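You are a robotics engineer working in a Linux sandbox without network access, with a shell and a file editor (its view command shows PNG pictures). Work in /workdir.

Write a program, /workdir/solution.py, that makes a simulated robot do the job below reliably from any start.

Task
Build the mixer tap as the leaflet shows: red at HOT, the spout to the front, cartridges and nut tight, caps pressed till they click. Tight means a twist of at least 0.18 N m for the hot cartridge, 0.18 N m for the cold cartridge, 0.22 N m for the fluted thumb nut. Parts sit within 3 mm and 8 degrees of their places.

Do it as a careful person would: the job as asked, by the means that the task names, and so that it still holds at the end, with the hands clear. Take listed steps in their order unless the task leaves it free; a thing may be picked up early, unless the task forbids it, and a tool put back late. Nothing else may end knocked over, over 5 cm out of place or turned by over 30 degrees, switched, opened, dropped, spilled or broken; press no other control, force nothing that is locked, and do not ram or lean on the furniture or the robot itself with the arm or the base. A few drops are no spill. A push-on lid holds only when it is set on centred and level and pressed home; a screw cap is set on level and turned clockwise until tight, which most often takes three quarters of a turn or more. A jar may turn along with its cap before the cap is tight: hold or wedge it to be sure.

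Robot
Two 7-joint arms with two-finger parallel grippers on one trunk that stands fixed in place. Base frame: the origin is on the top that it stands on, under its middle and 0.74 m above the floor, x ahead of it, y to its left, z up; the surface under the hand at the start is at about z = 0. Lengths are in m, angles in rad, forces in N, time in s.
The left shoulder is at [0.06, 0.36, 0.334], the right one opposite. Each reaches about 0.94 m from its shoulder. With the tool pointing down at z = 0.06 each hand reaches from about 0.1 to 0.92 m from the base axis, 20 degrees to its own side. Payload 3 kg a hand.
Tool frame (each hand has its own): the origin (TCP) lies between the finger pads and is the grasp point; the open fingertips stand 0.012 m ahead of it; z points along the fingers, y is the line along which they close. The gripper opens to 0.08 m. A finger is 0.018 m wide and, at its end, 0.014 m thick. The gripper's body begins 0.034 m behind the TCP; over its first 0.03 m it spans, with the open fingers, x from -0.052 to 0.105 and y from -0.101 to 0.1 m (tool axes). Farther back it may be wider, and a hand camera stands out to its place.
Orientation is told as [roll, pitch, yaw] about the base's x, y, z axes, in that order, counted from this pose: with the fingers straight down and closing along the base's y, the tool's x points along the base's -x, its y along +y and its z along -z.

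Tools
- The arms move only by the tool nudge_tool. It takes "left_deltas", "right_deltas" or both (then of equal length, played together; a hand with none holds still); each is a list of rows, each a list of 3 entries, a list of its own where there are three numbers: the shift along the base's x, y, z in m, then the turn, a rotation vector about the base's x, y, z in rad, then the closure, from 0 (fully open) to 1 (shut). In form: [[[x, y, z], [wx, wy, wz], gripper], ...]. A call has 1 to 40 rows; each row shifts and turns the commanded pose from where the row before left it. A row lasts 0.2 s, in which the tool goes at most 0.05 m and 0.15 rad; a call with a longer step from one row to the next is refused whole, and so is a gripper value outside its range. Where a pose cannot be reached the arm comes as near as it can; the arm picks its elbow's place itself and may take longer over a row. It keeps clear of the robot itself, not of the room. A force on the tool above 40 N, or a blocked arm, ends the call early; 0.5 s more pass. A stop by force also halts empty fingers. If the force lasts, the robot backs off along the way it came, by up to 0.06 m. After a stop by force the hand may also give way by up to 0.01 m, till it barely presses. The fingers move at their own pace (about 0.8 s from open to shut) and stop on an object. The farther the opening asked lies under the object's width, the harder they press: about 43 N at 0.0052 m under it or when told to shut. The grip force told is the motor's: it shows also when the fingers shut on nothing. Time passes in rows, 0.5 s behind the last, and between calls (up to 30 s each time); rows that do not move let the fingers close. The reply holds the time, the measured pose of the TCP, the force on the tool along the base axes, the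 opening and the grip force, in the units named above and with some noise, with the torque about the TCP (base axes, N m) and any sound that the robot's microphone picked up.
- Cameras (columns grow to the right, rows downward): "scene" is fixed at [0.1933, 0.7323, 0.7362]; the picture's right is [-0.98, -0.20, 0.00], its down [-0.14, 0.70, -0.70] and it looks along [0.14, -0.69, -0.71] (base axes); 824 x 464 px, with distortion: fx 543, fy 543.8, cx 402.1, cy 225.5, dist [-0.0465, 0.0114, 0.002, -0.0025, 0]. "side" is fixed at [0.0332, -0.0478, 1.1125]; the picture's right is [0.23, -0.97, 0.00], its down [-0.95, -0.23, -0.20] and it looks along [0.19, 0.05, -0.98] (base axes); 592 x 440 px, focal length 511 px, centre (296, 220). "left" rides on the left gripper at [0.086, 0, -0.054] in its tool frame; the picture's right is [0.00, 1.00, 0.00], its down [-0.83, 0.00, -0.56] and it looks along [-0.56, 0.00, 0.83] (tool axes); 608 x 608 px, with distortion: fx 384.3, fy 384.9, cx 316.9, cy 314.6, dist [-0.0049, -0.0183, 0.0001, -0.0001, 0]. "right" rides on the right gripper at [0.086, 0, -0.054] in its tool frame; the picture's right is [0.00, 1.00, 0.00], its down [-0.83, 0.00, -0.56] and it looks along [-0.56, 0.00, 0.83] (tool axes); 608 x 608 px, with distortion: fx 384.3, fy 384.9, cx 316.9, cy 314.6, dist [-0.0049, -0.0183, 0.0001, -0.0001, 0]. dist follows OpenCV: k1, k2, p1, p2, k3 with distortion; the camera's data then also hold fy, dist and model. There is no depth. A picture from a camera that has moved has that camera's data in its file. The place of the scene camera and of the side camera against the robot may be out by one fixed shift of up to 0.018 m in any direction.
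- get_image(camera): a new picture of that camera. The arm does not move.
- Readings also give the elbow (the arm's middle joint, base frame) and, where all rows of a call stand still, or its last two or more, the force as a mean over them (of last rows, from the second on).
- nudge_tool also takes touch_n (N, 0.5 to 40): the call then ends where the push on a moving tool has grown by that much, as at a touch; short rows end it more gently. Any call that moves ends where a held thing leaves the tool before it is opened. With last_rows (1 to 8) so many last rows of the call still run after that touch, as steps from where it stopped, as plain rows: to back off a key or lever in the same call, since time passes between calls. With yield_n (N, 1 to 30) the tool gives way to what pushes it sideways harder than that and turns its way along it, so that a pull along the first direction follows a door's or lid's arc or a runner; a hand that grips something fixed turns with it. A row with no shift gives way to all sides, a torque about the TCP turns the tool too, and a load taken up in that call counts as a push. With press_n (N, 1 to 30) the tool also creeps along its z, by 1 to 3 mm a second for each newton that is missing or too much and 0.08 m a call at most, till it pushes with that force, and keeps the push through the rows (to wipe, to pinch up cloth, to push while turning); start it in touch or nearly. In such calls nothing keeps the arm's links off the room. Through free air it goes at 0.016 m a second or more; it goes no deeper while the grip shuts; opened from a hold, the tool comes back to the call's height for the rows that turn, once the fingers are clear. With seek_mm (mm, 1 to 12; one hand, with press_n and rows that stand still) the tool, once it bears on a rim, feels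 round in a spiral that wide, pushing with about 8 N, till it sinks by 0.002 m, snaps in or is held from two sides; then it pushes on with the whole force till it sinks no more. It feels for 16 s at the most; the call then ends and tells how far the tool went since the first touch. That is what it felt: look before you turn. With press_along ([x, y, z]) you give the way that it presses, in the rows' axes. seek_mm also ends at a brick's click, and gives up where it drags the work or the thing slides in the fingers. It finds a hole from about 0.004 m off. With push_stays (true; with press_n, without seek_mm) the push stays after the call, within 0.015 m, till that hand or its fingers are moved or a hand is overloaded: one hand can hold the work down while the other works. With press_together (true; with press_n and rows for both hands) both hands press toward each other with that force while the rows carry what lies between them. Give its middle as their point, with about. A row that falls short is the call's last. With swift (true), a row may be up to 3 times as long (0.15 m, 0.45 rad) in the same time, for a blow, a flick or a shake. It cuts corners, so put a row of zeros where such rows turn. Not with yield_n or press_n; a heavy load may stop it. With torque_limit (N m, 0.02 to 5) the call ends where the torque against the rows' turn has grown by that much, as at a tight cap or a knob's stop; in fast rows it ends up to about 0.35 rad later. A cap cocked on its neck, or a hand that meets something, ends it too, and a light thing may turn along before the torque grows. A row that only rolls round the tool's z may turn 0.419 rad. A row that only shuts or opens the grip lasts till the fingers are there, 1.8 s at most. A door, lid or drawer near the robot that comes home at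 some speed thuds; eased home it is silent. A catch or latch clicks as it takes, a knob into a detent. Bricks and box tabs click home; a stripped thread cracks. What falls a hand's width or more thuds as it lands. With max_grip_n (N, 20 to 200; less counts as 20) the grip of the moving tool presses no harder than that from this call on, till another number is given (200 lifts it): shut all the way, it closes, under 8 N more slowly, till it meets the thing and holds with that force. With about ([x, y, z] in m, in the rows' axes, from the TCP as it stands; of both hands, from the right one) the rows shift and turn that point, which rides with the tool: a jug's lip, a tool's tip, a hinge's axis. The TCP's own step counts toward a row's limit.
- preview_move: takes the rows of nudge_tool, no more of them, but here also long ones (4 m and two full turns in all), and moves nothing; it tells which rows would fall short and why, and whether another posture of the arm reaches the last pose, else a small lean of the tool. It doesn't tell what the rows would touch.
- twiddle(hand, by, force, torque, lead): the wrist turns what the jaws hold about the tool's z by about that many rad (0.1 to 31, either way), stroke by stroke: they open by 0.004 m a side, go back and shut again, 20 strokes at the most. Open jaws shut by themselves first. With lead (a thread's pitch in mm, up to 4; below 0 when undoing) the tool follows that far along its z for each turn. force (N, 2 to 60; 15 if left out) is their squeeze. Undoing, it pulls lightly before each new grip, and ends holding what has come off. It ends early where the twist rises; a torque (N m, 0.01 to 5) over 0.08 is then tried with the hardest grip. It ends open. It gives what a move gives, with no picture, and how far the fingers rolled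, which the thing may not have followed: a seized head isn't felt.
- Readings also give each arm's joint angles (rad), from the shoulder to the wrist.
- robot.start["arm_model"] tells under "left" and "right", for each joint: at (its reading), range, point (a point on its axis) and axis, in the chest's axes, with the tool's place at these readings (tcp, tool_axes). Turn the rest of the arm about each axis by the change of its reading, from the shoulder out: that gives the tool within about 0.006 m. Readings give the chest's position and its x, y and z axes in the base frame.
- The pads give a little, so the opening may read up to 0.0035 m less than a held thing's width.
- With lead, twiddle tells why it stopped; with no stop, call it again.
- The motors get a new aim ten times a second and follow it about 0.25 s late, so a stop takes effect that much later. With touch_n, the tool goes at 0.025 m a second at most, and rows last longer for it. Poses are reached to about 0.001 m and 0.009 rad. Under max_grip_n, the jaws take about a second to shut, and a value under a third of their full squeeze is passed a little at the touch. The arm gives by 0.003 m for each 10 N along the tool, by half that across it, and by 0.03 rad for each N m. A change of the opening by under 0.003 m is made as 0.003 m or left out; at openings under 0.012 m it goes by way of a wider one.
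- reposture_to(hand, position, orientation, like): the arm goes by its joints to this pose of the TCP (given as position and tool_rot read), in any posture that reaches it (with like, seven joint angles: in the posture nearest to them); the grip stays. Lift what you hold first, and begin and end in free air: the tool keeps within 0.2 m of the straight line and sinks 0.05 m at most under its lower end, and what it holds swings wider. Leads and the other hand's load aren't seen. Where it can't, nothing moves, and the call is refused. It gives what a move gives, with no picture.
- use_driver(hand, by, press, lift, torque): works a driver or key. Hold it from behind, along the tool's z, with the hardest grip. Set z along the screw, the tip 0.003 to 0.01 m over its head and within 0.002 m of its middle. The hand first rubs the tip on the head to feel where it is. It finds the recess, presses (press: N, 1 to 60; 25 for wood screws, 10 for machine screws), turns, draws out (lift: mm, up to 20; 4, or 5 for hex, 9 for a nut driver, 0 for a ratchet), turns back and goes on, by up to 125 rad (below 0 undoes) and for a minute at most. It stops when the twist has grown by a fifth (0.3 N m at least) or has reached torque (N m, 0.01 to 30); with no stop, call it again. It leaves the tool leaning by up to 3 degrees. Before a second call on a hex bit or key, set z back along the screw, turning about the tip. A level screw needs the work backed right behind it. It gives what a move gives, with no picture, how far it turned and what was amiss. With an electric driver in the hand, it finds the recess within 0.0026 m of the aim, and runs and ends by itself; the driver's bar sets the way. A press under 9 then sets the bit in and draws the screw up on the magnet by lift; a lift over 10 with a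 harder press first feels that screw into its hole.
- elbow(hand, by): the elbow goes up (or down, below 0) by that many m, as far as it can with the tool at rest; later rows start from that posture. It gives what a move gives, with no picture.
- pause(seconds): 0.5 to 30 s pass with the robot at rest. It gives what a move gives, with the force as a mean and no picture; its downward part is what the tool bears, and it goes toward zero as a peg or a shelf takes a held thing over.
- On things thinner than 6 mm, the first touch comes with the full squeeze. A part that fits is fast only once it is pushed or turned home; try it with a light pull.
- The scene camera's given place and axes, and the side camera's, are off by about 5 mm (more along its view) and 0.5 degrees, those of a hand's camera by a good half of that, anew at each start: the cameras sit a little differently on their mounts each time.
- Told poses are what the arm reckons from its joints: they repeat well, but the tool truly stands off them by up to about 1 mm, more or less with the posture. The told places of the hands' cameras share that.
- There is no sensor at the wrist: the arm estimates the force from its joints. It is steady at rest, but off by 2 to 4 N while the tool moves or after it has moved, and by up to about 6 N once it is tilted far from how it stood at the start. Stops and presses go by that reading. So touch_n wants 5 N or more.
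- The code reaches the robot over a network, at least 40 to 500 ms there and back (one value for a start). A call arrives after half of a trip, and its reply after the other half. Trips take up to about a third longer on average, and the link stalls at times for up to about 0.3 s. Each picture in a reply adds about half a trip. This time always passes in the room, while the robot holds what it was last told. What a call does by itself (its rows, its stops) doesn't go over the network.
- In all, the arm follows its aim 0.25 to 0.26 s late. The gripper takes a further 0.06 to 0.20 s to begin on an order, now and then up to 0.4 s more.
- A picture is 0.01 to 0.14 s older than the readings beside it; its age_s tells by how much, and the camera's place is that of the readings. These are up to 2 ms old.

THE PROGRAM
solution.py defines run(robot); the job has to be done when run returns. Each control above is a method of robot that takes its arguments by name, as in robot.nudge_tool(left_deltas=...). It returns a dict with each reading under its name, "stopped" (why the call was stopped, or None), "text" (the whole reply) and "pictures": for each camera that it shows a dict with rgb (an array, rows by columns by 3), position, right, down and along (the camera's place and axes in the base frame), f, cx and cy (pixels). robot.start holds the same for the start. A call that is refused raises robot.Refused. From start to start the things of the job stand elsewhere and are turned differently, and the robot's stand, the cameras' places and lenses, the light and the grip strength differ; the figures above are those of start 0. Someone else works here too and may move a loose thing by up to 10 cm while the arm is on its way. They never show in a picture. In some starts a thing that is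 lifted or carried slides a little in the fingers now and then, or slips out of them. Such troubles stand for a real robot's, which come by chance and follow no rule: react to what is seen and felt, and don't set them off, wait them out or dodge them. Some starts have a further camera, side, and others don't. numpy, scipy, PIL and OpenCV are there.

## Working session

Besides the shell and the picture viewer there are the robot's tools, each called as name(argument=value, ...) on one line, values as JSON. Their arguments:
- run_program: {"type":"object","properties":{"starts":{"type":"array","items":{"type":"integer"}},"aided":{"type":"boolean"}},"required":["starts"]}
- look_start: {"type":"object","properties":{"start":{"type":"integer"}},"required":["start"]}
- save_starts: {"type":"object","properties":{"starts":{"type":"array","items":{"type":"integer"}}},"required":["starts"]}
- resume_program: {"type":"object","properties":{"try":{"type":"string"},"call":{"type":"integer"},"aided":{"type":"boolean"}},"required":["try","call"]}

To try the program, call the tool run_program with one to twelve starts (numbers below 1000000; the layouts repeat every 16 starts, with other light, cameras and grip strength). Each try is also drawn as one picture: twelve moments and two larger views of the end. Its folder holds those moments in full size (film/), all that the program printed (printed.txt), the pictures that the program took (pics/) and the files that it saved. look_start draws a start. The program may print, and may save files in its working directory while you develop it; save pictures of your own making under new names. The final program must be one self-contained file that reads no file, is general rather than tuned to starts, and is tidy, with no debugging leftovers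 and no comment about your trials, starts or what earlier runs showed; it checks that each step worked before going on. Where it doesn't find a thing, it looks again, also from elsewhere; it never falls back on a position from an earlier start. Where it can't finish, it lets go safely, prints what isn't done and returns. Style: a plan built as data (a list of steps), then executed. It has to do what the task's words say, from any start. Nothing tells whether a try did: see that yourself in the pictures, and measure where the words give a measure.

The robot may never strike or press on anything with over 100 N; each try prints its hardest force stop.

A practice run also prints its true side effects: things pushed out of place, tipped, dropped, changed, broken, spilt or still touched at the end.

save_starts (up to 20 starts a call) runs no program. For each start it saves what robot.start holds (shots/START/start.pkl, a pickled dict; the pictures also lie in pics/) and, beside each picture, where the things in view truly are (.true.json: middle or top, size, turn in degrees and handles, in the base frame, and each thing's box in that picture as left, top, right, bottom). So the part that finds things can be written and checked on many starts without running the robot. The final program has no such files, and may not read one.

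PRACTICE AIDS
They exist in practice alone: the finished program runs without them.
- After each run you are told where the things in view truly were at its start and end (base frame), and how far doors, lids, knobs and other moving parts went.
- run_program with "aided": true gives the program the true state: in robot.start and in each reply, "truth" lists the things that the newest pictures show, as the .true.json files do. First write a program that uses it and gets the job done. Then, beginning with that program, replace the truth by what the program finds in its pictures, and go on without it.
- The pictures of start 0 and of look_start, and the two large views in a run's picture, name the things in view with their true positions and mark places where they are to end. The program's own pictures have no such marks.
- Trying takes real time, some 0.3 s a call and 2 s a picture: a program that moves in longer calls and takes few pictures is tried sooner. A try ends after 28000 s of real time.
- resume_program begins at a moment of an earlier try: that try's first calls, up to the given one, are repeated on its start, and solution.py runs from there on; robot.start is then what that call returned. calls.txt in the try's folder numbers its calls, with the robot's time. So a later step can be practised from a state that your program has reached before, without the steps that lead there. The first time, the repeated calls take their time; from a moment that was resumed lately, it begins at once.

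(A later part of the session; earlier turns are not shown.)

```bash
cd /workdir && cat src/00_head.py src/20_view.py src/40_room.py
```

```text
"""Builds the mixer tap on its board, part by part, in the leaflet's order."""
import re
from collections import Counter
from contextlib import suppress
from copy import copy
from dataclasses import dataclass, field, replace
from functools import cached_property, lru_cache
from itertools import chain, islice, product, takewhile
from typing import Callable

import cv2
import numpy as np
from numpy.linalg import norm
from scipy.ndimage import maximum_filter
from scipy.optimize import least_squares
from scipy.spatial.transform import Rotation

MM = 0.001
UP = np.array([0.0, 0.0, 1.0])
FINGERS_DOWN = np.diag([-1.0, 1.0, -1.0])

# The robot
JOINT_MARGINS = np.array([0.3, 0.3, 0.3, 0.15, 0.3, 0.2, 0.4])
LINK_RADIUS = 0.065
FULL_OPENING = 0.08
FINGERTIPS = 0.012  # how far they stand ahead of the grasp point
CAMERA_AT = np.array([0.086, 0.0, -0.054])
CAMERA_ALONG = np.array([-0.5625, 0.0, 0.8268])
TRAVEL_HEIGHT = 0.16
LOOK_HEIGHT = 0.055
CARRY_GAP = 0.012
NEAR_FALL, FAR_FALL = 0.06, 0.22  # how far from where it fell a part is looked for
LEANS = (0, 0.2, 0.35, 0.5, 0.65, 0.8, 0.92)
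STEEP_LEANS = (-0.55, -0.45, -0.35, -0.2, *LEANS, 1.05, 1.15)
STRAIGHT_DOWN = (0.5, 0.35, 0.65, 0.8, 0.2, 0.95)  # leans of the hand for looking, the best first
SLANTING = (0.05, 0.2, 0.35, 0.5)

# The board, in its own frame: x away from the robot, y toward HOT
LABEL_AT = (-39 * MM, 78 * MM, 14.1 * MM)
LABEL_HALF = (6.95 * MM, 21.93 * MM)
SEATS = {'hot': (0.0, 78 * MM), 'cold': (0.0, -78 * MM), 'middle': (0.0, 0.0)}
SEAT_PROFILES = {'hot': ((15, 45.4), (10.8, 50.4)), 'cold': ((15, 45.4), (10.8, 50.4)),
                 'middle': ((17, 40), (8.8, 82), (4, 93.6))}  # radius and top of each step, in mm
BOARD_STRIPS = ((-38, -123.5, -38, 123.5, 11, 14), (44, -123.5, 44, 123.5, 11, 14), (3, -89.5, 3, 89.5, 45, 14),
                (-38, -123.5, 44, -123.5, 11, 14), (-38, 123.5, 44, 123.5, 11, 14), (0, -84, 0, 84, 30, 24),
                (-18, 0, -18, 102, 12, 24), (18, 0, 18, 102, 12, 24))  # two ends, radius and top, in mm
BOARD_HALF = (55 * MM, 136 * MM)

# Other things on the table
SPOKES_ACROSS = 62 * MM
RACK_TOP = 16 * MM
LEAFLET_SLOPE = np.radians(60)
LEAFLET_TOP = 0.275


class Trouble(Exception):
    """A step did not go as it should; it may be tried again."""
    weight = 1  # how many of the step's tries it uses up


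class OutOfReach(Trouble):
    """An arm cannot make a move as it was planned."""
    weight = 0.25


class Dropped(Trouble):
    """A part has left the hand."""


class Undone(Trouble):
    """The step before has to be done anew."""


# ---------------------------------------------------------------- pictures

class View:
    """One picture of a hand's camera, with the camera's true place on its mount."""

    def __init__(self, picture, mount, opening):
        self.rgb = picture['rgb']
        self.opening = opening
        self.focal = float(picture['f']), float(picture.get('fy', picture['f']))
        self.centre = float(picture['cx']), float(picture['cy'])
        self.lens = [float(k) for k in picture.get('dist', [0] * 5)]
        told = np.array([picture['right'], picture['down'], picture['along']]).T
        self.told_axes = Rotation.from_matrix(told).as_matrix()
        self.told_origin = np.array(picture['position'])
        self.tinted = lru_cache(None)(lambda tint: np.ascontiguousarray(tint(self.tones)))
        self.remount(mount)

    def remount(self, mount):
        self.origin = self.told_origin + self.told_axes @ mount[:3]
        self.axes = self.told_axes @ Rotation.from_rotvec(mount[3:]).as_matrix()

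    def from_tool(self, points):
        """Points given in the tool's frame, in the base frame."""
        camera = np.array([[0, 1, 0], np.cross(CAMERA_ALONG, [0, 1, 0]), CAMERA_ALONG])
        return self.told_origin + (points - CAMERA_AT) @ (self.told_axes @ camera).T

    @cached_property
    def tones(self):
        """The colours, balanced on the white of the fingers and scaled so that a middling one is 1."""
        tones = cv2.GaussianBlur(np.sqrt(self.rgb.astype(np.float32) / 255), (0, 0), 0.6)
        aside = self.opening / 2 + np.array([17, 19, 21]) * MM
        white = np.median(sample(tones, self.project(self.from_tool(
            grid([8 * MM], np.r_[aside, -aside], np.array([-24, -22, -20]) * MM)))), 0)
        balance = np.clip(white / max(white[1], 1e-3), 0.88, 1.08)
        return tones / (balance * np.median(tones[::4, ::4, 1])).astype(np.float32)

    @cached_property
    def slopes(self):
        return [cv2.Sobel(self.tones, cv2.CV_32F, *order, ksize=3) / 8 for order in ((1, 0), (0, 1))]

    @cached_property
    def unhidden(self):
        """1 where the picture shows the room, 0 on the fingers and along the edge."""
        mask = np.zeros(self.rgb.shape[:2], np.uint8)
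        mask[3:-3, 3:-3] = 1
        for box in finger_boxes(self.opening):
            outline = self.project(self.from_tool(grid(*np.reshape(box, (3, 2)))))
            cv2.fillConvexPoly(mask, cv2.convexHull(outline.astype(np.int32)), 0)
        return mask.astype(np.float32)

    def veiled(self, posts, share):
        """The same view, in which what stands in these solids counts only by that share."""
        view, veil = copy(self), np.ones_like(self.unhidden)
        for *ends, radius, top in posts:
            corners = [point(xy, z) + (radius + MM) * circle(12) for xy in np.reshape(ends, (2, 2)) for z in (0, top)]
            cv2.fillConvexPoly(veil, cv2.convexHull(self.project(np.vstack(corners)).astype(np.int32)), share)
        view.unhidden = self.unhidden * veil
        return view

    def project(self, points):
        local = (points - self.origin.astype(points.dtype)) @ self.axes.astype(points.dtype)
        depth = np.maximum(local[..., 2], 1e-3)
        x, y = np.clip(local[..., 0] / depth, -1.3, 1.3), np.clip(local[..., 1] / depth, -1.3, 1.3)
        k1, k2, p1, p2, k3 = self.lens
        r2 = x * x + y * y
        scale = 1 + r2 * (k1 + r2 * (k2 + r2 * k3))
        u = x * scale + 2 * p1 * x * y + p2 * (r2 + 2 * x * x)
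        v = y * scale + 2 * p2 * x * y + p1 * (r2 + 2 * y * y)
        return np.stack([u * self.focal[0] + self.centre[0], v * self.focal[1] + self.centre[1]], -1)

    def sees(self, points):
        return sample(self.unhidden, self.project(points)) > 0.99


def sample(image, pixels):
    """The image's values at these pixels, interpolated; 0 outside it."""
    flat = pixels.reshape(-1, 2).astype(np.float32)
    padded = np.resize(flat, (-(-len(flat) // 1024), 1024, 2))
    values = cv2.remap(image, padded, None, cv2.INTER_LINEAR)
    return values.reshape(-1, *image.shape[2:])[:len(flat)].reshape(pixels.shape[:-1] + image.shape[2:])


class Area:
    """A grid over a part of the table, on which pictures are laid out as seen from straight above."""

    def __init__(self, middle, reach, step):
        self.step = step
        xs, ys = (m + span(r, step) for m, r in zip(middle, np.broadcast_to(reach, 2)))
        self.xy = grid(xs, ys).reshape(len(xs), len(ys), 2).astype(np.float32)

    def points(self, z):
        return np.dstack([self.xy, np.broadcast_to(np.float32(z), self.xy.shape[:2])])

    def lay_out(self, view, z):
        """The view's colours on the level plane at this height, and where it shows that plane."""
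        pixels = view.project(self.points(z))
        return sample(view.tones, pixels), sample(view.unhidden, pixels) > 0.99

    def value_at(self, values, xy):
        return sample(values, ((xy - self.xy[0, 0]) / self.step)[..., ::-1])

    def peaks(self, values, apart, count):
        """The highest local maxima above 0, as pairs of a value and a place."""
        found = np.argwhere((values == maximum_filter(values, int(apart / self.step))) & (values > 0))
        found = found[np.argsort(-values[tuple(found.T)])[:count]]
        return [(float(values[i, j]), self.xy[i, j].astype(float)) for i, j in found]


def red(tones):
    return tones[..., 0] - np.maximum(tones[..., 1], tones[..., 2])


def blue(tones):
    return tones[..., 2] - np.maximum(tones[..., 0], tones[..., 1])


def pale(tones):
    return 2 * np.minimum(tones[..., 0], tones[..., 2]) - tones[..., 1]


def dark(tones):
    return -np.maximum(tones[..., 0], tones[..., 1])


def golden(tones):
    return np.minimum(tones[..., 0], tones[..., 1]) - tones[..., 2]


def brown(tones):
    return np.minimum(2 * (tones[..., 0] - tones[..., 1]), 2 * (tones[..., 1] - tones[..., 2]))


# ---------------------------------------------------------------- the board

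@dataclass(frozen=True, eq=False)
class Board:
    xy: np.ndarray
    yaw: float

    def place(self, local):
        return np.asarray(local) @ turn(UP, self.yaw).T + point(self.xy, 0)

    def seat(self, name):
        return self.place(point(SEATS[name], 0))[:2]

    def posts(self):
        """The wood and the plate in strips, and the steps of the seats."""
        posts = [post(self.place([x0, y0, 0]), radius, top, self.place([x1, y1, 0]))
                 for x0, y0, x1, y1, radius, top in np.multiply(BOARD_STRIPS, MM)]
        return posts + [post(self.seat(seat), radius * MM, top * MM)
                        for seat, steps in SEAT_PROFILES.items() for radius, top in steps]


def spot_board(view, near):
    """The board by its red and its blue label, or None."""
    area = Area(near, 0.45, 1.5 * MM)
    tones, _ = area.lay_out(view, LABEL_AT[2])
    redder_than_wood = red(tones) - np.clip(golden(tones), 0, None)
    reds, blues = (cv2.blur(np.clip(tint, 0, None), (7, 7)) for tint in (redder_than_wood, blue(tones)))
    along = LABEL_AT[1] + np.linspace(-0.75, 0.75, 9)[:, None] * LABEL_HALF[1]
    best, board = 0.06, None
    for _, hot in area.peaks(cv2.blur(reds, (17, 17)), 0.03, 10):
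        for _, cold in area.peaks(cv2.blur(blues, (17, 17)), 0.03, 6):
            if abs(norm(hot - cold) - 2 * LABEL_AT[1]) < 0.025:
                way, middle = (hot - cold) / norm(hot - cold), (hot + cold) / 2
                score = min(np.sort(area.value_at(reds, middle + along * way))[2] / 2,
                            np.sort(area.value_at(blues, middle - along * way))[2])
                if score > best:
                    yaw = bearing(way) - np.pi / 2
                    best, board = score, Board(middle - LABEL_AT[0] * heading(yaw), yaw)
    return board


def label_outline(side):
    """Points along the edges of a label, and the outward direction at each."""
    points, outward = [], []
    for across, count in ((0, 14), (1, 6)):
        for sign in (-1, 1):
            edge = np.zeros((count, 3))
            edge[:, across] = sign
            outward.append(edge.copy())
            edge[:, 1 - across] = np.linspace(-0.8, 0.8, count)
            points.append(edge * [*LABEL_HALF, 0] + np.multiply(LABEL_AT, [1, side, 1]))
    return np.vstack(points), np.vstack(outward)


def label_edges(view, board, side, window):
    """Where a label's edges show near their expected place: points, pixels and edge normals."""
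    points, outward = label_outline(side)
    pixels = view.project(board.place(points))
    ahead = view.project(board.place(points + 0.1 * MM * np.cross(UP, outward))) - pixels
    normals = ahead[:, ::-1] * [-1, 1] / (norm(ahead, axis=1)[:, None] + 1e-9)
    normals *= np.sign(np.sum(normals * (view.project(board.place(points + MM * outward)) - pixels), 1))[:, None]
    steps = span(window + 1, 0.25)
    tones = sample(view.tones, pixels[:, None] + normals[:, None] * steps[:, None])
    tint = tones[..., 0] - tones[..., 1] if side > 0 else tones[..., 2] - tones[..., 0]
    fall = tint[:, :-8] - tint[:, 8:]
    near_peak = abs(np.arange(fall.shape[1]) - fall.argmax(1)[:, None]) < 8
    weights = np.clip(fall - 0.6 * fall.max(1)[:, None], 0, None) * near_peak
    offsets = weights @ steps[4:-4] / (weights.sum(1) + 1e-9)
    good = (fall.max(1) > 0.07) & (abs(offsets) < window - 0.3) & view.sees(board.place(points))
    good &= good.mean() > 0.6
    return points[good], (pixels + normals * offsets[:, None])[good], normals[good]


def fit_mount_and_board(views, board):
    """The camera's true place on its hand and the board's place, from the labels in several views."""
    usual = np.array([5 * MM] * 3 + [0.006] * 3)
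    state = np.r_[np.zeros(6), board.xy, board.yaw]

    def misfit(trial):
        misses = [trial[:6] / usual]
        for view, points, pixels, normals in edges:
            view.remount(trial[:6])
            misses.append(np.sum((view.project(Board(trial[6:8], trial[8]).place(points)) - pixels) * normals, 1))
        return np.concatenate(misses)

    for window in (14, 14, 10, 6, 4, 2.5, 2):
        for view in views:
            view.remount(state[:6])
        edges = [(view, *label_edges(view, Board(state[6:8], state[8]), side, window))
                 for view in views for side in (1, -1)]
        fit = least_squares(misfit, state, loss='soft_l1', f_scale=max(0.3, window / 8), x_scale=MM)
        state = fit.x
    fewest = min(sum(len(points) for _, points, _, _ in edges[side::2]) for side in (0, 1))
    if fewest < 60 or len(fit.fun) < 200 or np.median(abs(fit.fun)) > 0.5:
        raise Trouble('the labels on the board do not show clearly')
    for view in views:
        view.remount(state[:6])
    return state[:6], Board(state[6:8], state[8])


# ---------------------------------------------------------------- keeping clear

def finger_boxes(opening):
    """Boxes (x, x, y, y, z, z in the tool frame) that enclose the two fingers."""
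    sections = ((9, 14, -10, 12), (11, 24, -20, -10), (12, 34, -34, -20))
    return [(-half * MM, half * MM, *sorted((side * opening / 2, side * (opening / 2 + thick * MM))),
             back * MM, front * MM) for side in (1, -1) for half, thick, back, front in sections]


HAND_BOXES = MM * np.array([
    (-21, 21, -101, 101, -50, -34), (-30, 30, -101, 101, -100, -48), (-52, -20, -30, 30, -110, -44),
    (70, 106, -25, 25, -95, -38), (20, 80, -12, 12, -110, -60), (-46, 46, -46, 46, -165, -100)])


def box_surface(box, spacing):
    lines = [np.linspace(low, high, int(np.ceil((high - low) / spacing)) + 1) for low, high in np.reshape(box, (3, 2))]
    points = grid(*lines)
    return points[np.any((points == points[0]) | (points == points[-1]), 1)]


@lru_cache(None)
def hand_surface(opening, spacing):
    """Points on the outside of the hand, in the tool frame."""
    boxes = [(box, 0.7 * spacing) for box in finger_boxes(opening)] + [(HAND_BOXES[0], spacing)]
    boxes += [(box, 1.6 * spacing) for box in HAND_BOXES[1:]]
    return np.vstack([box_surface(*box) for box in boxes])


def hand_at(pose, opening):
    return hand_surface(round(opening, 3), 6 * MM) @ pose.axes.T + pose.at


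def post(xy, radius, top, end=None):
    """An upright solid on the table, round or drawn out to a second point, as one row of numbers."""
    return [*xy[:2], *(xy if end is None else end)[:2], radius, top]


def offsets_from_posts(points, posts):
    """How far points (..., n, 3) lie beside and above each of some solids (m, 6)."""
    posts = np.reshape(posts, (-1, 6))
    way = posts[:, 2:4] - posts[:, :2]
    dx, dy = points[..., :1] - posts[:, 0], points[..., 1:2] - posts[:, 1]
    share = np.clip((dx * way[:, 0] + dy * way[:, 1]) / (np.sum(way ** 2, 1) + 1e-12), 0, 1)
    return np.hypot(dx - share * way[:, 0], dy - share * way[:, 1]) - posts[:, 4], points[..., 2:] - posts[:, 5]


def gap_to_posts(points, posts):
    """The least distance between points and solids; below 0 where they overlap."""
    aside, above = offsets_from_posts(points, posts)
    gaps = np.where((aside > 0) & (above > 0), np.hypot(aside, above), np.maximum(aside, above))
    return gaps.min((-1, -2), initial=1)


def trunk_posts(shoulders):
    """The parts of the robot that stand fixed on the table: the pole, its mount and the arms' feet."""
    posts = [post((-0.01, 0), 0.035, 2.0), post((-0.04, 0), 0.05, 0.1, (0.002, 0))]
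    for x, y, _ in shoulders:
        posts += [post((x, y), 0.075, 0.3), post((x, y), 0.09, 0.125), post((x, y), 0.1, 0.07, (x - 0.1, y))]
    return posts


@dataclass
class Room:
    """What is known of the table and of everything on it."""
    sides: tuple
    leaflet: np.ndarray
    shoulders: list = field(default_factory=list)
    board: Board = None
    parts: list = field(default_factory=list)
    racks: list = field(default_factory=list)
    fitted: dict = field(default_factory=dict)
    mirages: list = field(default_factory=list)
    doubtful: list = field(default_factory=list)
    lost_near: np.ndarray = None
    fell_near: np.ndarray = None

    def settle_round(self, board):
        self.board = board
        self.sides = (min(board.xy[1] - 0.7, -0.5), max(board.xy[1] + 0.7, 0.5))
        self.leaflet = board.xy + [[0.13, -0.6], [0.13, 0.6]]

    def posts(self, without=()):
        things = self.parts + self.racks + list(self.fitted.values()) + [self.board] * bool(self.board)
        return [solid for thing in things if thing not in without for solid in thing.posts()]

    def discounted(self, views, kind, share):
        """Views in which to look for a part of this kind: known things count by that share, its like not at all."""
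        things = self.parts + list(self.fitted.values())
        ends = self.board.place(np.multiply(LABEL_AT, [[[1, 1, 1]], [[1, -1, 1]]]) + [[0, -0.018, 0], [0, 0.018, 0]])
        labels = [post(start, LABEL_HALF[0] + MM, LABEL_AT[2], end) for start, end in ends]
        chrome = [solid for solid in self.board.posts() if solid[5] > LABEL_AT[2]]
        known = labels + chrome + [solid for thing in things + self.mirages for solid in thing.posts()]
        like = [solid for thing in things if thing.kind is kind for solid in thing.posts()]
        return [view.veiled(known, share).veiled(like, 0) for view in views]

    def gap_to_furniture(self, points):
        """The least distance of points from the walls and from the leaflet on its stand."""
        x, y, z = np.moveaxis(points, -1, 0)
        walls = np.minimum(np.minimum(y - self.sides[0], self.sides[1] - y), 0.83 - x)
        length = norm(self.leaflet[1] - self.leaflet[0])
        way = (self.leaflet[1] - self.leaflet[0]) / length
        dx, dy = np.moveaxis(points[..., :2] - self.leaflet[0], -1, 0)
        along, before = dx * way[0] + dy * way[1], dy * way[0] - dx * way[1]
        face = (before - 0.004) * np.sin(LEAFLET_SLOPE) + z * np.cos(LEAFLET_SLOPE)
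        beside = np.maximum(-along, along - length) - 0.01
        return np.minimum(walls, np.maximum(np.maximum(face, beside), z - LEAFLET_TOP)).min(-1)

    def gap(self, points, without=()):
        posts = np.reshape(self.posts(without), (-1, 6))
        low, high = (f(points.reshape(-1, 3), 0) for f in (np.min, np.max))
        beside = np.maximum(np.minimum(posts[:, :2], posts[:, 2:4]) - high[:2],
                            low[:2] - np.maximum(posts[:, :2], posts[:, 2:4]))
        near = (beside.max(1) - posts[:, 4] < 0.04) & (posts[:, 5] > low[2] - 0.04)
        return np.minimum(np.minimum(gap_to_posts(points, posts[near]), self.gap_to_furniture(points)), 0.04)

    def heights_over(self, points, margin):
        """For sets of points (k, n, 3), how far each set is above the table and the things within a margin of it."""
        posts = np.array(self.posts())
        near = offsets_from_posts(points.mean(1), posts)[0] < 0.18
        offsets = (offsets_from_posts(some, posts[which]) for some, which in zip(points, near))
        return np.minimum([above[aside < margin].min(initial=1) for aside, above in offsets], points[..., 2].min(1))

    def open_table(self, area):
        """Where in an area the bare table lies, off the board, the leaflet and the robot."""
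        points = area.points(0.0)[..., None, :]
        on_board = abs((points[..., 0, :] - point(self.board.xy, 0)) @ turn(UP, self.board.yaw))[..., :2] < BOARD_HALF
        return (~on_board.all(-1) & (self.gap_to_furniture(points) > 0) & (points[..., 0, 0] > -0.03)
                & (gap_to_posts(points, trunk_posts(self.shoulders)) > -0.01))

    def take_stock(self, views, area, wanted):
        """Adds the wanted parts that the views show in an area, and finds the racks there anew."""
        coarse = Area(area.xy.mean((0, 1)), np.ptp(area.xy, (0, 1)) / 2, 3 * MM)
        covered = face_map(views, coarse, KINDS['flange'], 0.0)[1].astype(np.float32)
        racks = find_racks(views, coarse, self.open_table(coarse))
        if len(racks) < 2:
            racks += [old for old in self.racks if coarse.value_at(covered, old.xy) < 0.5
                      and all(norm(old.xy - new.xy) > 0.12 for new in racks)]
        self.racks = racks
        allowed, found = self.open_table(area), []
        for kind in (kind for kind in wanted if len(self.of_kind(kind)) < wanted[kind]):
            found += candidates(views, area, kind, 0.0, allowed)
            if kind.racked:
                found += [part for part in candidates(views, area, kind, kind.racked * MM, allowed)
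                          if any(rack.holds(part.foot) for rack in racks)]
        for part in sorted(found, key=self.likelihood, reverse=True):
            taken = any(norm((part.foot - other.foot)[:2]) < (part.kind.radius + other.kind.radius - 5) * MM
                        for other in self.parts + [seen for seen in self.mirages if seen.kind is part.kind])
            if self.likelihood(part) > 0.72 and not taken and len(self.of_kind(part.kind)) < wanted[part.kind]:
                part.yaw += sum(rack.yaw for rack in racks if rack.holds(part.foot))
                self.parts.append(part)

    def likelihood(self, part):
        """A find's score, weighed by where it lies and by how much of the part was checked."""
        if part.foot[2] > 0:
            return part.score + 0.15
        on_rack = gap_to_posts(part.foot[None], [solid for rack in self.racks for solid in rack.posts()]) < 0
        if on_rack or gap_to_posts(part.foot[None], trunk_posts(self.shoulders)) < 0.01:
            return 0.0
        return part.score + 0.12 * bool(part.kind.limbs) - 0.1 * bool(part.kind.racked)

    def of_kind(self, kind):
        return [part for part in self.parts if part.kind is kind]
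```

```bash
cd /workdir && cat src/50_arm.py src/80_plan.py; cat tmp/q19.py; cat tmp/q17.py; cat dev/resume.py
```

```text
# ---------------------------------------------------------------- the arms

class Link:
    """The robot, with its latest readings and the sounds it has heard."""

    def __init__(self, robot):
        self.robot = robot
        self.readings = robot.start
        self.sounds = []

    def call(self, name, **arguments):
        try:
            reply = getattr(self.robot, name)(**arguments)
        except self.robot.Refused as refusal:
            raise Trouble(f'{name} was refused: {refusal}') from refusal
        if 'left_position' in reply:
            self.readings = reply
            self.sounds += [line for line in reply['text'].splitlines() if line.startswith('heard')]
        return reply


class Arm:
    """One arm: where it is told to be, what it holds, and its moves."""

    def __init__(self, link, room, side):
        start = link.robot.start
        self.link, self.room, self.side = link, room, side
        self.chain = Chain(start['arm_model'][side], np.array(start['chest position']), start['chest axes'])
        self.other = None
        self.mount = np.zeros(6)
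        self.board = None
        self.hold = None
        self.way = None
        self.rests = {}
        self.opening = FULL_OPENING
        self.take_measured_pose()

    def read(self, name):
        return np.array(self.link.readings[f'{self.side}_{name}'])

    def measured_axes(self):
        return Rotation.from_euler('xyz', self.read('tool_rot')).as_matrix() @ FINGERS_DOWN

    def take_measured_pose(self):
        _, lean, yaw = self.read('tool_rot')
        self.pose = Pose(self.read('position'), yaw, lean)
        self.axes = self.measured_axes()

    def foot_height(self):
        return self.hold.foot_at(self.read('position'), self.measured_axes())[2]

    def bearing_to(self, xy):
        return bearing(xy[:2] - self.chain.shoulder[:2])

    # -- what is clear

    def gap_to_robot(self, hand, links, other_joints):
        """The least distance from the fixed parts of the robot, its shoulders and its other arm."""
        trunk = trunk_posts(self.room.shoulders)
        tcp, axes, _, _ = self.other.chain.forward(other_joints)
        others = np.vstack([self.other.chain.links(other_joints),
                            tcp + np.array([[0, 0.05, -0.05], [0, -0.05, -0.05]]) @ axes.T])
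        return np.min([
            gap_to_posts(hand, trunk),
            gap_to_posts(links[..., 6:, :], trunk[:2]) - LINK_RADIUS,
            norm(hand[..., None, :] - links[..., None, :5, :], axis=-1).min((-1, -2)) - LINK_RADIUS,
            norm(hand[..., None, :] - others, axis=-1).min((-1, -2)) - LINK_RADIUS - 0.025,
            norm(links[..., None, :] - others, axis=-1).min((-1, -2)) - 2 * LINK_RADIUS - 0.025], 0)

    def gap_of_wrist(self, joints):
        """For each posture, how far the wrist keeps above the table and from the things on it."""
        wrist = self.chain.links(joints)[..., -6:-1, :]
        return np.minimum(gap_to_posts(wrist, self.room.posts()), wrist[..., 2].min(-1)) - LINK_RADIUS

    def gaps(self, joints, other_joints=None):
        """For each posture, how far the arm and its load keep from the room and from the robot."""
        tcp, axes, _, _ = self.chain.forward(joints)
        surface = np.vstack([hand_surface(0.06, 0.022)] + ([self.hold.surface] if self.hold else []))
        hand = surface @ axes.swapaxes(-1, -2) + tcp[..., None, :]
        links = self.chain.links(joints)
        room = np.min([self.room.gap(hand), hand[..., 2].min(-1), self.gap_of_wrist(joints),
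                       self.room.gap_to_furniture(links[..., 3:, :]) - LINK_RADIUS], 0)
        if other_joints is None:
            other_joints = self.other.read('joint angles')
        return room, self.gap_to_robot(hand, links, other_joints)

    def posture(self, pose):
        """The easiest posture with the elbow up that reaches a pose, and its strain; (None, inf) without one."""
        joints = self.chain.inverse(pose)
        if len(joints):
            links = self.chain.links(joints)
            free = (links[:, 7, 2] > 0.38) & (abs(joints[:, 2]) < 0.8) & (abs(joints[:, 4]) < 1.5)
            free &= self.room.gap_to_furniture(links[:, 3:]) > LINK_RADIUS + 0.01
            strain = np.where(free, self.chain.strain(joints), np.inf)
            if strain.min() < 6:
                return joints[strain.argmin()], strain.min()
        return None, np.inf

    # -- straight moves

    def row(self, shift=(0, 0, 0), spin=(0, 0, 0)):
        return [[float(v) for v in shift], [float(v) for v in spin], float(1 - self.opening / FULL_OPENING)]

    def rows(self, start, axes, goal, step):
        shift, spin = difference(start, axes, goal)
        count = int(max(1, np.ceil(norm(shift) / step), np.ceil(norm(spin) / 0.14)))
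        return [self.row(shift / count, spin / count)] * count

    def nudge(self, rows, **options):
        return self.move('nudge_tool', **{f'{self.side}_deltas': rows}, **options)

    def move(self, name, **arguments):
        """Makes one call that moves this arm, and notes where a stop has left it."""
        reply = self.link.call(name, **arguments)
        if 'now the measured one' in reply['text']:
            self.take_measured_pose()
        if self.hold and (self.read('grip_force') < 8 or self.read('width') < self.hold.narrowest()):
            self.take_measured_pose()
            name, self.hold, self.room.fell_near = self.hold.kind.name, None, self.pose.at
            raise Dropped(f'the {name} slipped out of the {self.side} hand')
        return reply

    def can_glide(self, *poses):
        starts = [(self.pose.at, self.axes)] + [(pose.at, pose.axes) for pose in poses]
        rows = [self.row(*difference(*start, goal)) for start, goal in zip(starts, poses)]
        return 'fall short' not in self.link.call('preview_move', **{f'{self.side}_deltas': rows})['text']

    def glide(self, goal, step=0.04, **options):
        """Goes to a pose in a straight line. False where a touch or a limit ended the move early."""
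        start = self.pose
        way = goal.at - start.at
        rows = self.rows(start.at, self.axes, goal, max(step, norm(way) / 39))
        reply = self.nudge(rows, **options)
        if "on the row's line" in reply['text']:
            share = (self.read('position') - start.at) @ way / (way @ way)
            self.pose = Pose(start.at + share * way, start.yaw + share * wrap(goal.yaw - start.yaw),
                             start.lean + share * (goal.lean - start.lean))
        elif reply['stopped'] or 'out of reach' in reply['text'] or norm(self.read('position') - goal.at) > 0.015:
            self.take_measured_pose()
            return False
        else:
            self.pose = goal
        self.axes = self.pose.axes
        return self.pose is goal

    def feel(self, goal, force=6, step=3 * MM):
        """Goes gently to a pose until it meets that force. True where it got there."""
        return self.glide(goal, step, touch_n=force)

    def set_opening(self, opening, grip=200):
        if opening != self.opening:
            self.opening = opening
            self.nudge([self.row()], max_grip_n=grip)

    def leave(self):
        """Goes up into free air, by the way that it came down if it is still on it."""
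        way, self.way = self.way, None
        if way:
            self.glide(self.pose.level(max(self.pose.at[2], min(way.gate.at[2], way.pose.at[2] + LOOK_HEIGHT))), 0.02)
            self.glide(replace(way.gate, yaw=self.pose.yaw, lean=self.pose.lean))
        elif self.pose.at[2] < TRAVEL_HEIGHT - 2 * MM:
            self.glide(self.pose.level(TRAVEL_HEIGHT), 0.02)

    # -- carrying

    def low_ways(self, goal):
        """Chains of poses to over a goal, each only as high as the hand and its load need; the lowest first."""
        here, line, spin = self.pose, (goal.at - self.pose.at)[:2], wrap(goal.yaw - self.pose.yaw)
        surface = np.vstack([hand_surface(round(float(self.read('width')), 2), 0.013), self.hold.surface])
        ways = []
        for bow, spin in product((0, -0.06, 0.06, -0.13, 0.13), (spin, spin - 2 * np.pi * np.sign(spin))):
            shares = np.linspace(0, 1, int(np.clip(max((norm(line) + abs(bow)) / 0.015, abs(spin) / 0.12), 6, 36)))
            aside = bow * heading(bearing(line) + np.pi / 2)
            xy = here.at[:2] + np.outer(shares, line) + np.outer(np.sin(np.pi * shares ** 1.5), aside)
            yaws, leans = here.yaw + shares * spin, here.lean + shares * (goal.lean - here.lean)
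            points = surface @ attitude(yaws, leans).swapaxes(1, 2) + np.c_[xy, 0 * shares][:, None]
            needed = maximum_filter(CARRY_GAP - self.room.heights_over(points, CARRY_GAP), 3)
            covered = np.r_[0, np.cumsum(norm(np.diff(xy, axis=0), axis=1))] + 0.05 * abs(spin) * shares
            z = np.max(needed - 2 * abs(covered - covered[:, None]), 1)
            z[0], z[-1] = max(z[0], here.at[2]), max(z[-1], goal.at[2])
            ways.append((z.mean() * covered[-1], [Pose(*entry) for entry in zip(np.c_[xy, z], yaws, leans)]))
        return [poses for _, poses in sorted(ways, key=lambda way: way[0])]

    def can_follow(self, poses):
        """Whether the arm can follow a chain of poses with ease, clear of the robot and the furniture."""
        postures, strains = zip(*(self.posture(poses[i]) for i in np.linspace(0, len(poses) - 1, 9).astype(int)))
        if max(strains) > min(6, max(2, strains[0] + 0.7, strains[-1] + 0.7)):
            return False
        postures = np.array(postures)
        if abs(np.diff(postures, axis=0)).max() > 1.3:
            return False
        between = np.linspace(postures[:-1], postures[1:], 4, axis=1).reshape(-1, 7)
        hands = np.array([hand_surface(0.06, 0.022) @ pose.axes.T + pose.at for pose in poses])
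        return all(gap.min() > min(0.015, gap[0] - MM, gap[-1] - MM)
                   for gap in (self.gaps(between)[1], self.room.gap_to_furniture(hands)))

    def carry(self, *goals):
        """Carries the load low to a pose, from which the arm reaches the further ones. False without a move."""
        for poses in islice(filter(self.can_follow, self.low_ways(goals[0])), 3):
            if self.can_glide(*poses, *goals):
                starts = [(self.pose.at, self.axes)] + [(pose.at, pose.axes) for pose in poses]
                rows = [row for start, pose in zip(starts, poses + [goals[0]]) for row in self.rows(*start, pose, 0.02)]
                self.way = None
                for first in range(0, len(rows), 40):
                    reply = self.nudge(rows[first:first + 40])
                    if reply['stopped'] or 'out of reach' in reply['text']:
                        self.take_measured_pose()
                        if 'left the tool' in reply['text']:  # it only gave in the grip, and is still held
                            return self.carry(*goals)
                        raise Trouble(f'the {self.side} arm was stopped on its way')
                self.pose, self.axes = goals[0], goals[0].axes
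                return True
        return False

    # -- moves through free air

    def routes(self, goal):
        """Lists of poses that end at the goal, the more direct ones first."""
        here = self.pose
        middle = Pose((here.at + goal.at) / 2, here.yaw + wrap(goal.yaw - here.yaw) / 2, (here.lean + goal.lean) / 2)
        yield [goal]
        for rise in (0.03, 0.1):
            yield [middle.moved(rise * UP), goal]
        outward = self.bearing_to(middle.at)
        ahead = Pose(point(self.chain.shoulder[:2] + 0.42 * heading(outward), 0.32), outward)
        high_here, high_goal = (pose.level(max(pose.at[2], 0.32)) for pose in (here, goal))
        yield from ([ahead, goal], [high_here, high_goal, goal], [high_here, ahead, goal], [ahead, high_goal, goal],
                    [high_here, ahead, high_goal, goal], [self.rest_pose(), goal])

    def checked(self, route):
        """The postures along a route if it is clear all the way, else None."""
        postures = [self.read('joint angles')] + [self.posture(pose)[0] for pose in route]
        if any(joints is None for joints in postures):
            return None
        for start, end in zip(postures, postures[1:]):
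            for gap, wanted in zip(self.gaps(np.linspace(start, end, 25)), (0.015, 0.025)):
                if gap.min() < min(wanted, gap[0] - MM, gap[-1] - MM):
                    return None
        return postures[1:]

    def travel(self, goal):
        """Goes through free air to a pose, by the first route that is clear and that the arm accepts."""
        for attempt in range(4):
            checked = ((route, self.checked(route)) for route in islice(self.routes(goal), attempt, None))
            legs = next((zip(route, postures) for route, postures in checked if postures), None)
            if legs and all(self.swing(*leg) for leg in legs):
                return
            higher = self.pose.moved(0.08 * UP)
            if not legs and not (higher.at[2] < 0.42 and self.can_glide(higher) and self.glide(higher)):
                break
        raise OutOfReach(f'the {self.side} arm finds no clear way')

    def swing(self, pose, joints):
        """Goes to a pose by the joints, or in a straight line where the arm refuses that. False without a move."""
        try:
            reply = self.move('reposture_to', hand=self.side, position=pose.at.tolist(), like=joints.tolist(),
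                              orientation=[0.0, float(pose.lean), float(wrap(pose.yaw))])
        except Dropped:
            raise
        except Trouble:
            near = abs(joints - self.read('joint angles')).max() < 1.2
            return near and self.can_glide(pose) and self.glide(pose)
        if reply['stopped']:
            raise Trouble(f'the {self.side} arm was stopped on its way')
        self.pose, self.axes = pose, pose.axes
        return True

    def rest_pose(self):
        """High up, and turned away from the other arm as far as there is room."""
        shoulder = self.chain.shoulder
        room = min(abs(side - shoulder[1]) for side in self.room.sides if side * shoulder[1] > 0)
        yaw = np.sign(shoulder[1]) * np.arcsin(np.clip((room - 0.2) / 0.38, 0, 0.7))
        return Pose(shoulder + point(0.38 * heading(yaw), 0.32), yaw)

    def resting_joints(self):
        pose = self.rest_pose()
        if pose.yaw not in self.rests:
            self.rests[pose.yaw] = self.posture(pose)[0]
        return self.rests[pose.yaw]

    def rest(self):
        if norm(self.pose.at - self.rest_pose().at) > 0.02:
            self.travel(self.rest_pose())

    # -- looking

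    def look(self):
        picture = self.link.call('get_image', camera=self.side)['pictures'][self.side]
        return View(picture, self.mount, float(self.read('width')))

    def viewpoint(self, target, distance, turns, leans):
        """The easiest of these attitudes from which the camera can be aimed at a point, or None."""
        best, least = None, np.inf
        for rank, (yaw, lean) in enumerate(grid(self.bearing_to(target) + np.array(turns), leans)):
            if 0.15 * rank < least:
                pose = Pose(target - attitude(yaw, lean) @ (CAMERA_AT + distance * CAMERA_ALONG), yaw, lean)
                joints, strain = self.posture(pose)
                if strain + 0.15 * rank < least and min(self.gaps(joints)) > 0.025:
                    best, least = pose, strain + 0.15 * rank
        return best

    def look_at(self, target, distance, yaw=0.0, leans=STRAIGHT_DOWN):
        """A list with one view of a point, or an empty one where the camera cannot be brought there."""
        self.other.rest()
        pose = self.viewpoint(target, distance, yaw + np.array([0, -0.3, 0.3, -0.7, 0.7]), leans)
        if pose is None:
            return []
        try:
            self.travel(pose)
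        except Trouble:
            return []
        return [self.look()]


# ---------------------------------------------------------------- the plan

SIDES = ('hot', 'cold')
PLAN = [
    Survey(),
    *(Fit('flange', seat, entry=50.4, caught=29, home=24) for seat in SIDES),
    *(step for seat in SIDES for step in (
        Fit('seal', seat, entry=50.4, caught=48.8, home=46),
        Centre(seat, tips=42))),
    *(step for seat in SIDES for step in (
        Fit(f'{seat} cartridge', seat, entry=51, caught=48.5, home=45),
        Tighten(seat, grip=27, home=41, pitch=1.5, torque=0.32))),
    *(Fit('bell', seat, entry=97.7, caught=39, home=34) for seat in SIDES),
    *(Fit('bush', seat, entry=97.7, caught=84, home=77) for seat in SIDES),
    *(step for seat in SIDES for step in (
        Fit('handle', seat, entry=97.7, caught=94, home=85, push=14),
        Press(seat, opening=13, home=77.4, slack=1))),
    *(step for seat, colour in zip(SIDES, ('red', 'blue')) for step in (
        Fit(f'{colour} cap', seat, entry=97.7, caught=95, home=93, push=10),
        Press(seat, opening=0, home=91.7, slack=0.6, click=True))),
    Fit('slip ring', 'middle', entry=93.6, caught=72, home=40),
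    Fit('spout', 'middle', entry=93.6, caught=52, home=45, yaw=np.pi + np.radians(4)),
    Fit('slip ring', 'middle', entry=93.6, caught=81.5, home=77),
    Swivel(offset=4, slack=2.5),  # tightening the nut drags the spout back by about as much
    Fit('nut', 'middle', entry=93.6, caught=91.7, home=88.9),
    Tighten('middle', grip=15.5, home=82, pitch=1.25, torque=0.38),
    Swivel(offset=0, slack=6, clamped=True)]
TRIES = 8


def run(robot):
    robot = Spy(robot)
    job = Job(robot)
    number, troubles = 0, Counter()
    while number < len(PLAN) and max(troubles.values(), default=0) < TRIES:
        step = PLAN[number]
        note(job, 'step', str(step))
        try:
            job.recover()
            step.do(job)
            job.refused.clear()
            number += 1
        except Trouble as trouble:
            print(f'While trying to {step}: {trouble}.')
            note(job, 'trouble', str(step), str(trouble))
            troubles[number] += trouble.weight
            number -= isinstance(trouble, Undone)
    job.finish()
    print(f'Not done: {"; ".join(map(str, PLAN[number:]))}.' if number < len(PLAN) else 'The tap is built.')
    robot.close()
import sys,glob,json; sys.path.insert(0,'tmp')
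from q17 import *
O=[]
for f in sorted(glob.glob('runs/042_start42/pics/0[0-5]*.json')):
    c=json.load(open(f)); s=f.split('_')[-1][:-5]
    if s in M and '000' not in f: c['rgb']=cv2.imread(f[:-4]+'png')[:,:,::-1]; O.append(View(c,M[s],0.08))
pairs=[(v,o) for n,v in V.items() if n<58 for o in O if norm(v.origin-o.origin)<0.006 and norm(v.axes-o.axes)<0.05]
print(len(pairs),[round(norm(v.origin-o.origin)*1e3,1) for v,o in pairs])
area=Area([0.33,B.xy[1]],(0.36,0.66),1.5*MM); out=[]
for tint in (dark,pale):
    gain=np.full(area.xy.shape[:2],-1.)
    for v,o in pairs:
        (a,sa),(b,sb)=area.lay_out(v,0.01),area.lay_out(o,0.01)
        d=cv2.blur(tint(a)-cv2.dilate(tint(b),np.ones((3,3))),(2,2))
        d-=cv2.blur(np.clip(tint(a)-tint(b),-.1,.1)*(sa&sb),(31,31))
        gain=np.maximum(gain,np.where(cv2.erode((sa&sb).astype('u1'),np.ones((5,5))),d,-1))
    out.append(np.dstack([np.clip(gain/0.2,0,1)]*2+[np.where(gain==-1,0.5,np.clip(gain/0.2,0,1))])*255)
    if tint is dark: print([round(float(area.value_at(cv2.dilate(gain,np.ones((15,15))).astype('f'),np.array(p))),3) for p in ([.442,-.162],[.264,-.251],[.246,-.26],[.424,-.038],[.264,-.301],[.539,.007])])
cv2.imwrite('tmp/a.png',np.vstack(out))
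import sys; sys.path.insert(0,'dev')
from why import *
import pickle
L=load('044_start42')
M={e[2]:np.array(e[3]) for e in L if e[0]=='note' and e[1]=='mount'}
B=[Board(*e[4]) for e in L if e[0]=='note' and e[1]=='mount'][-1]
V={}; last=L[0][1]
for e in L:
    if e[0]=='call':
        if 'left_position' in e[4]: last=e[4]
        if e[2]=='get_image' and e[1]>30: c=e[3]['camera']; V[e[1]]=View(pic(e),M[c],last[c+'_width'])
job=cached('040_start26'); room=job.room; room.board=B
room.parts=[p for p in room.parts if p.kind.name not in('flange','seal')]
for s in SIDES: room.fitted[s,24]=Part(KINDS['flange'],point(B.seat(s),0.024))
room.fitted['hot',46]=Part(KINDS['seal'],point(B.seat('hot'),0.046))
k=KINDS['seal']; g=Ground(room,[0.38,-0.1],0.22)
if __name__=='__main__':
  print(list(V)); print([(p.kind.name,(p.foot*1e3).round()) for p in room.parts if p.kind.name=='handle'])
  mid=np.array([0.442,-0.162,0.015]); yaws=np.arange(0,np.pi,0.05)
  A=turn(UP,yaws)@turn([0,1,0],np.pi/2); mids=np.tile(mid,(len(A),1))
  for n,v in V.items():
    if v.sees(mid):
        D=room.discounted([v],k,0.5); s=pose_score(D,k,g,0.6,True)(mids,A); i=s.argmax(); f=(mids-apply(A,k.middle)).astype('f')
        print(n,f'd{norm(v.origin-mid):.2f} yaw {yaws[i]:.2f} s {s[i]:.2f} col',colour_fit(D,k,f,A.astype('f'),0.6*1.8*MM)[i].round(2),colour_fit(D,k,f,A.astype('f'),1.8*MM)[i].round(2),'rim',rim_fit(D,k,f,A.astype('f'))[i].round(2),'clear',(g.clearance(k,f,A.astype('f'))[i]*1e3).round(1),'facing',abs(unit(v.origin-mid)@A[i][:,2]).round(2),'veil',sample(D[0].unhidden,v.project(mid)))


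def resume(done, fell=None, until=None):
    "Practice only: takes the first steps as done."
    steps = PLAN[1:done]
    class Again(Survey):
        def do(self, job):
            for arm in job.arms:
                arm.opening = float(arm.read('width'))
            for arm in sorted(job.arms, key=lambda a: a.pose.at[2]):
                arm.leave()
            job.room.settle_round(job.find_board())
            job.calibrate(job.use(job.arms[0]))
            for s in steps:
                if isinstance(s, Fit):
                    job.room.fitted[s.seat, s.home] = Part(KINDS[s.part], point(job.room.board.seat(s.seat), s.home * MM), job.room.board.yaw + s.yaw)
                if isinstance(s, (Tighten, Press)):
                    job.topmost().foot[2] = s.home * MM
            job.survey()
            if fell is not None:
                job.room.fell_near = np.array(fell) * MM
    PLAN[:] = [Again()] + PLAN[done:until]
```

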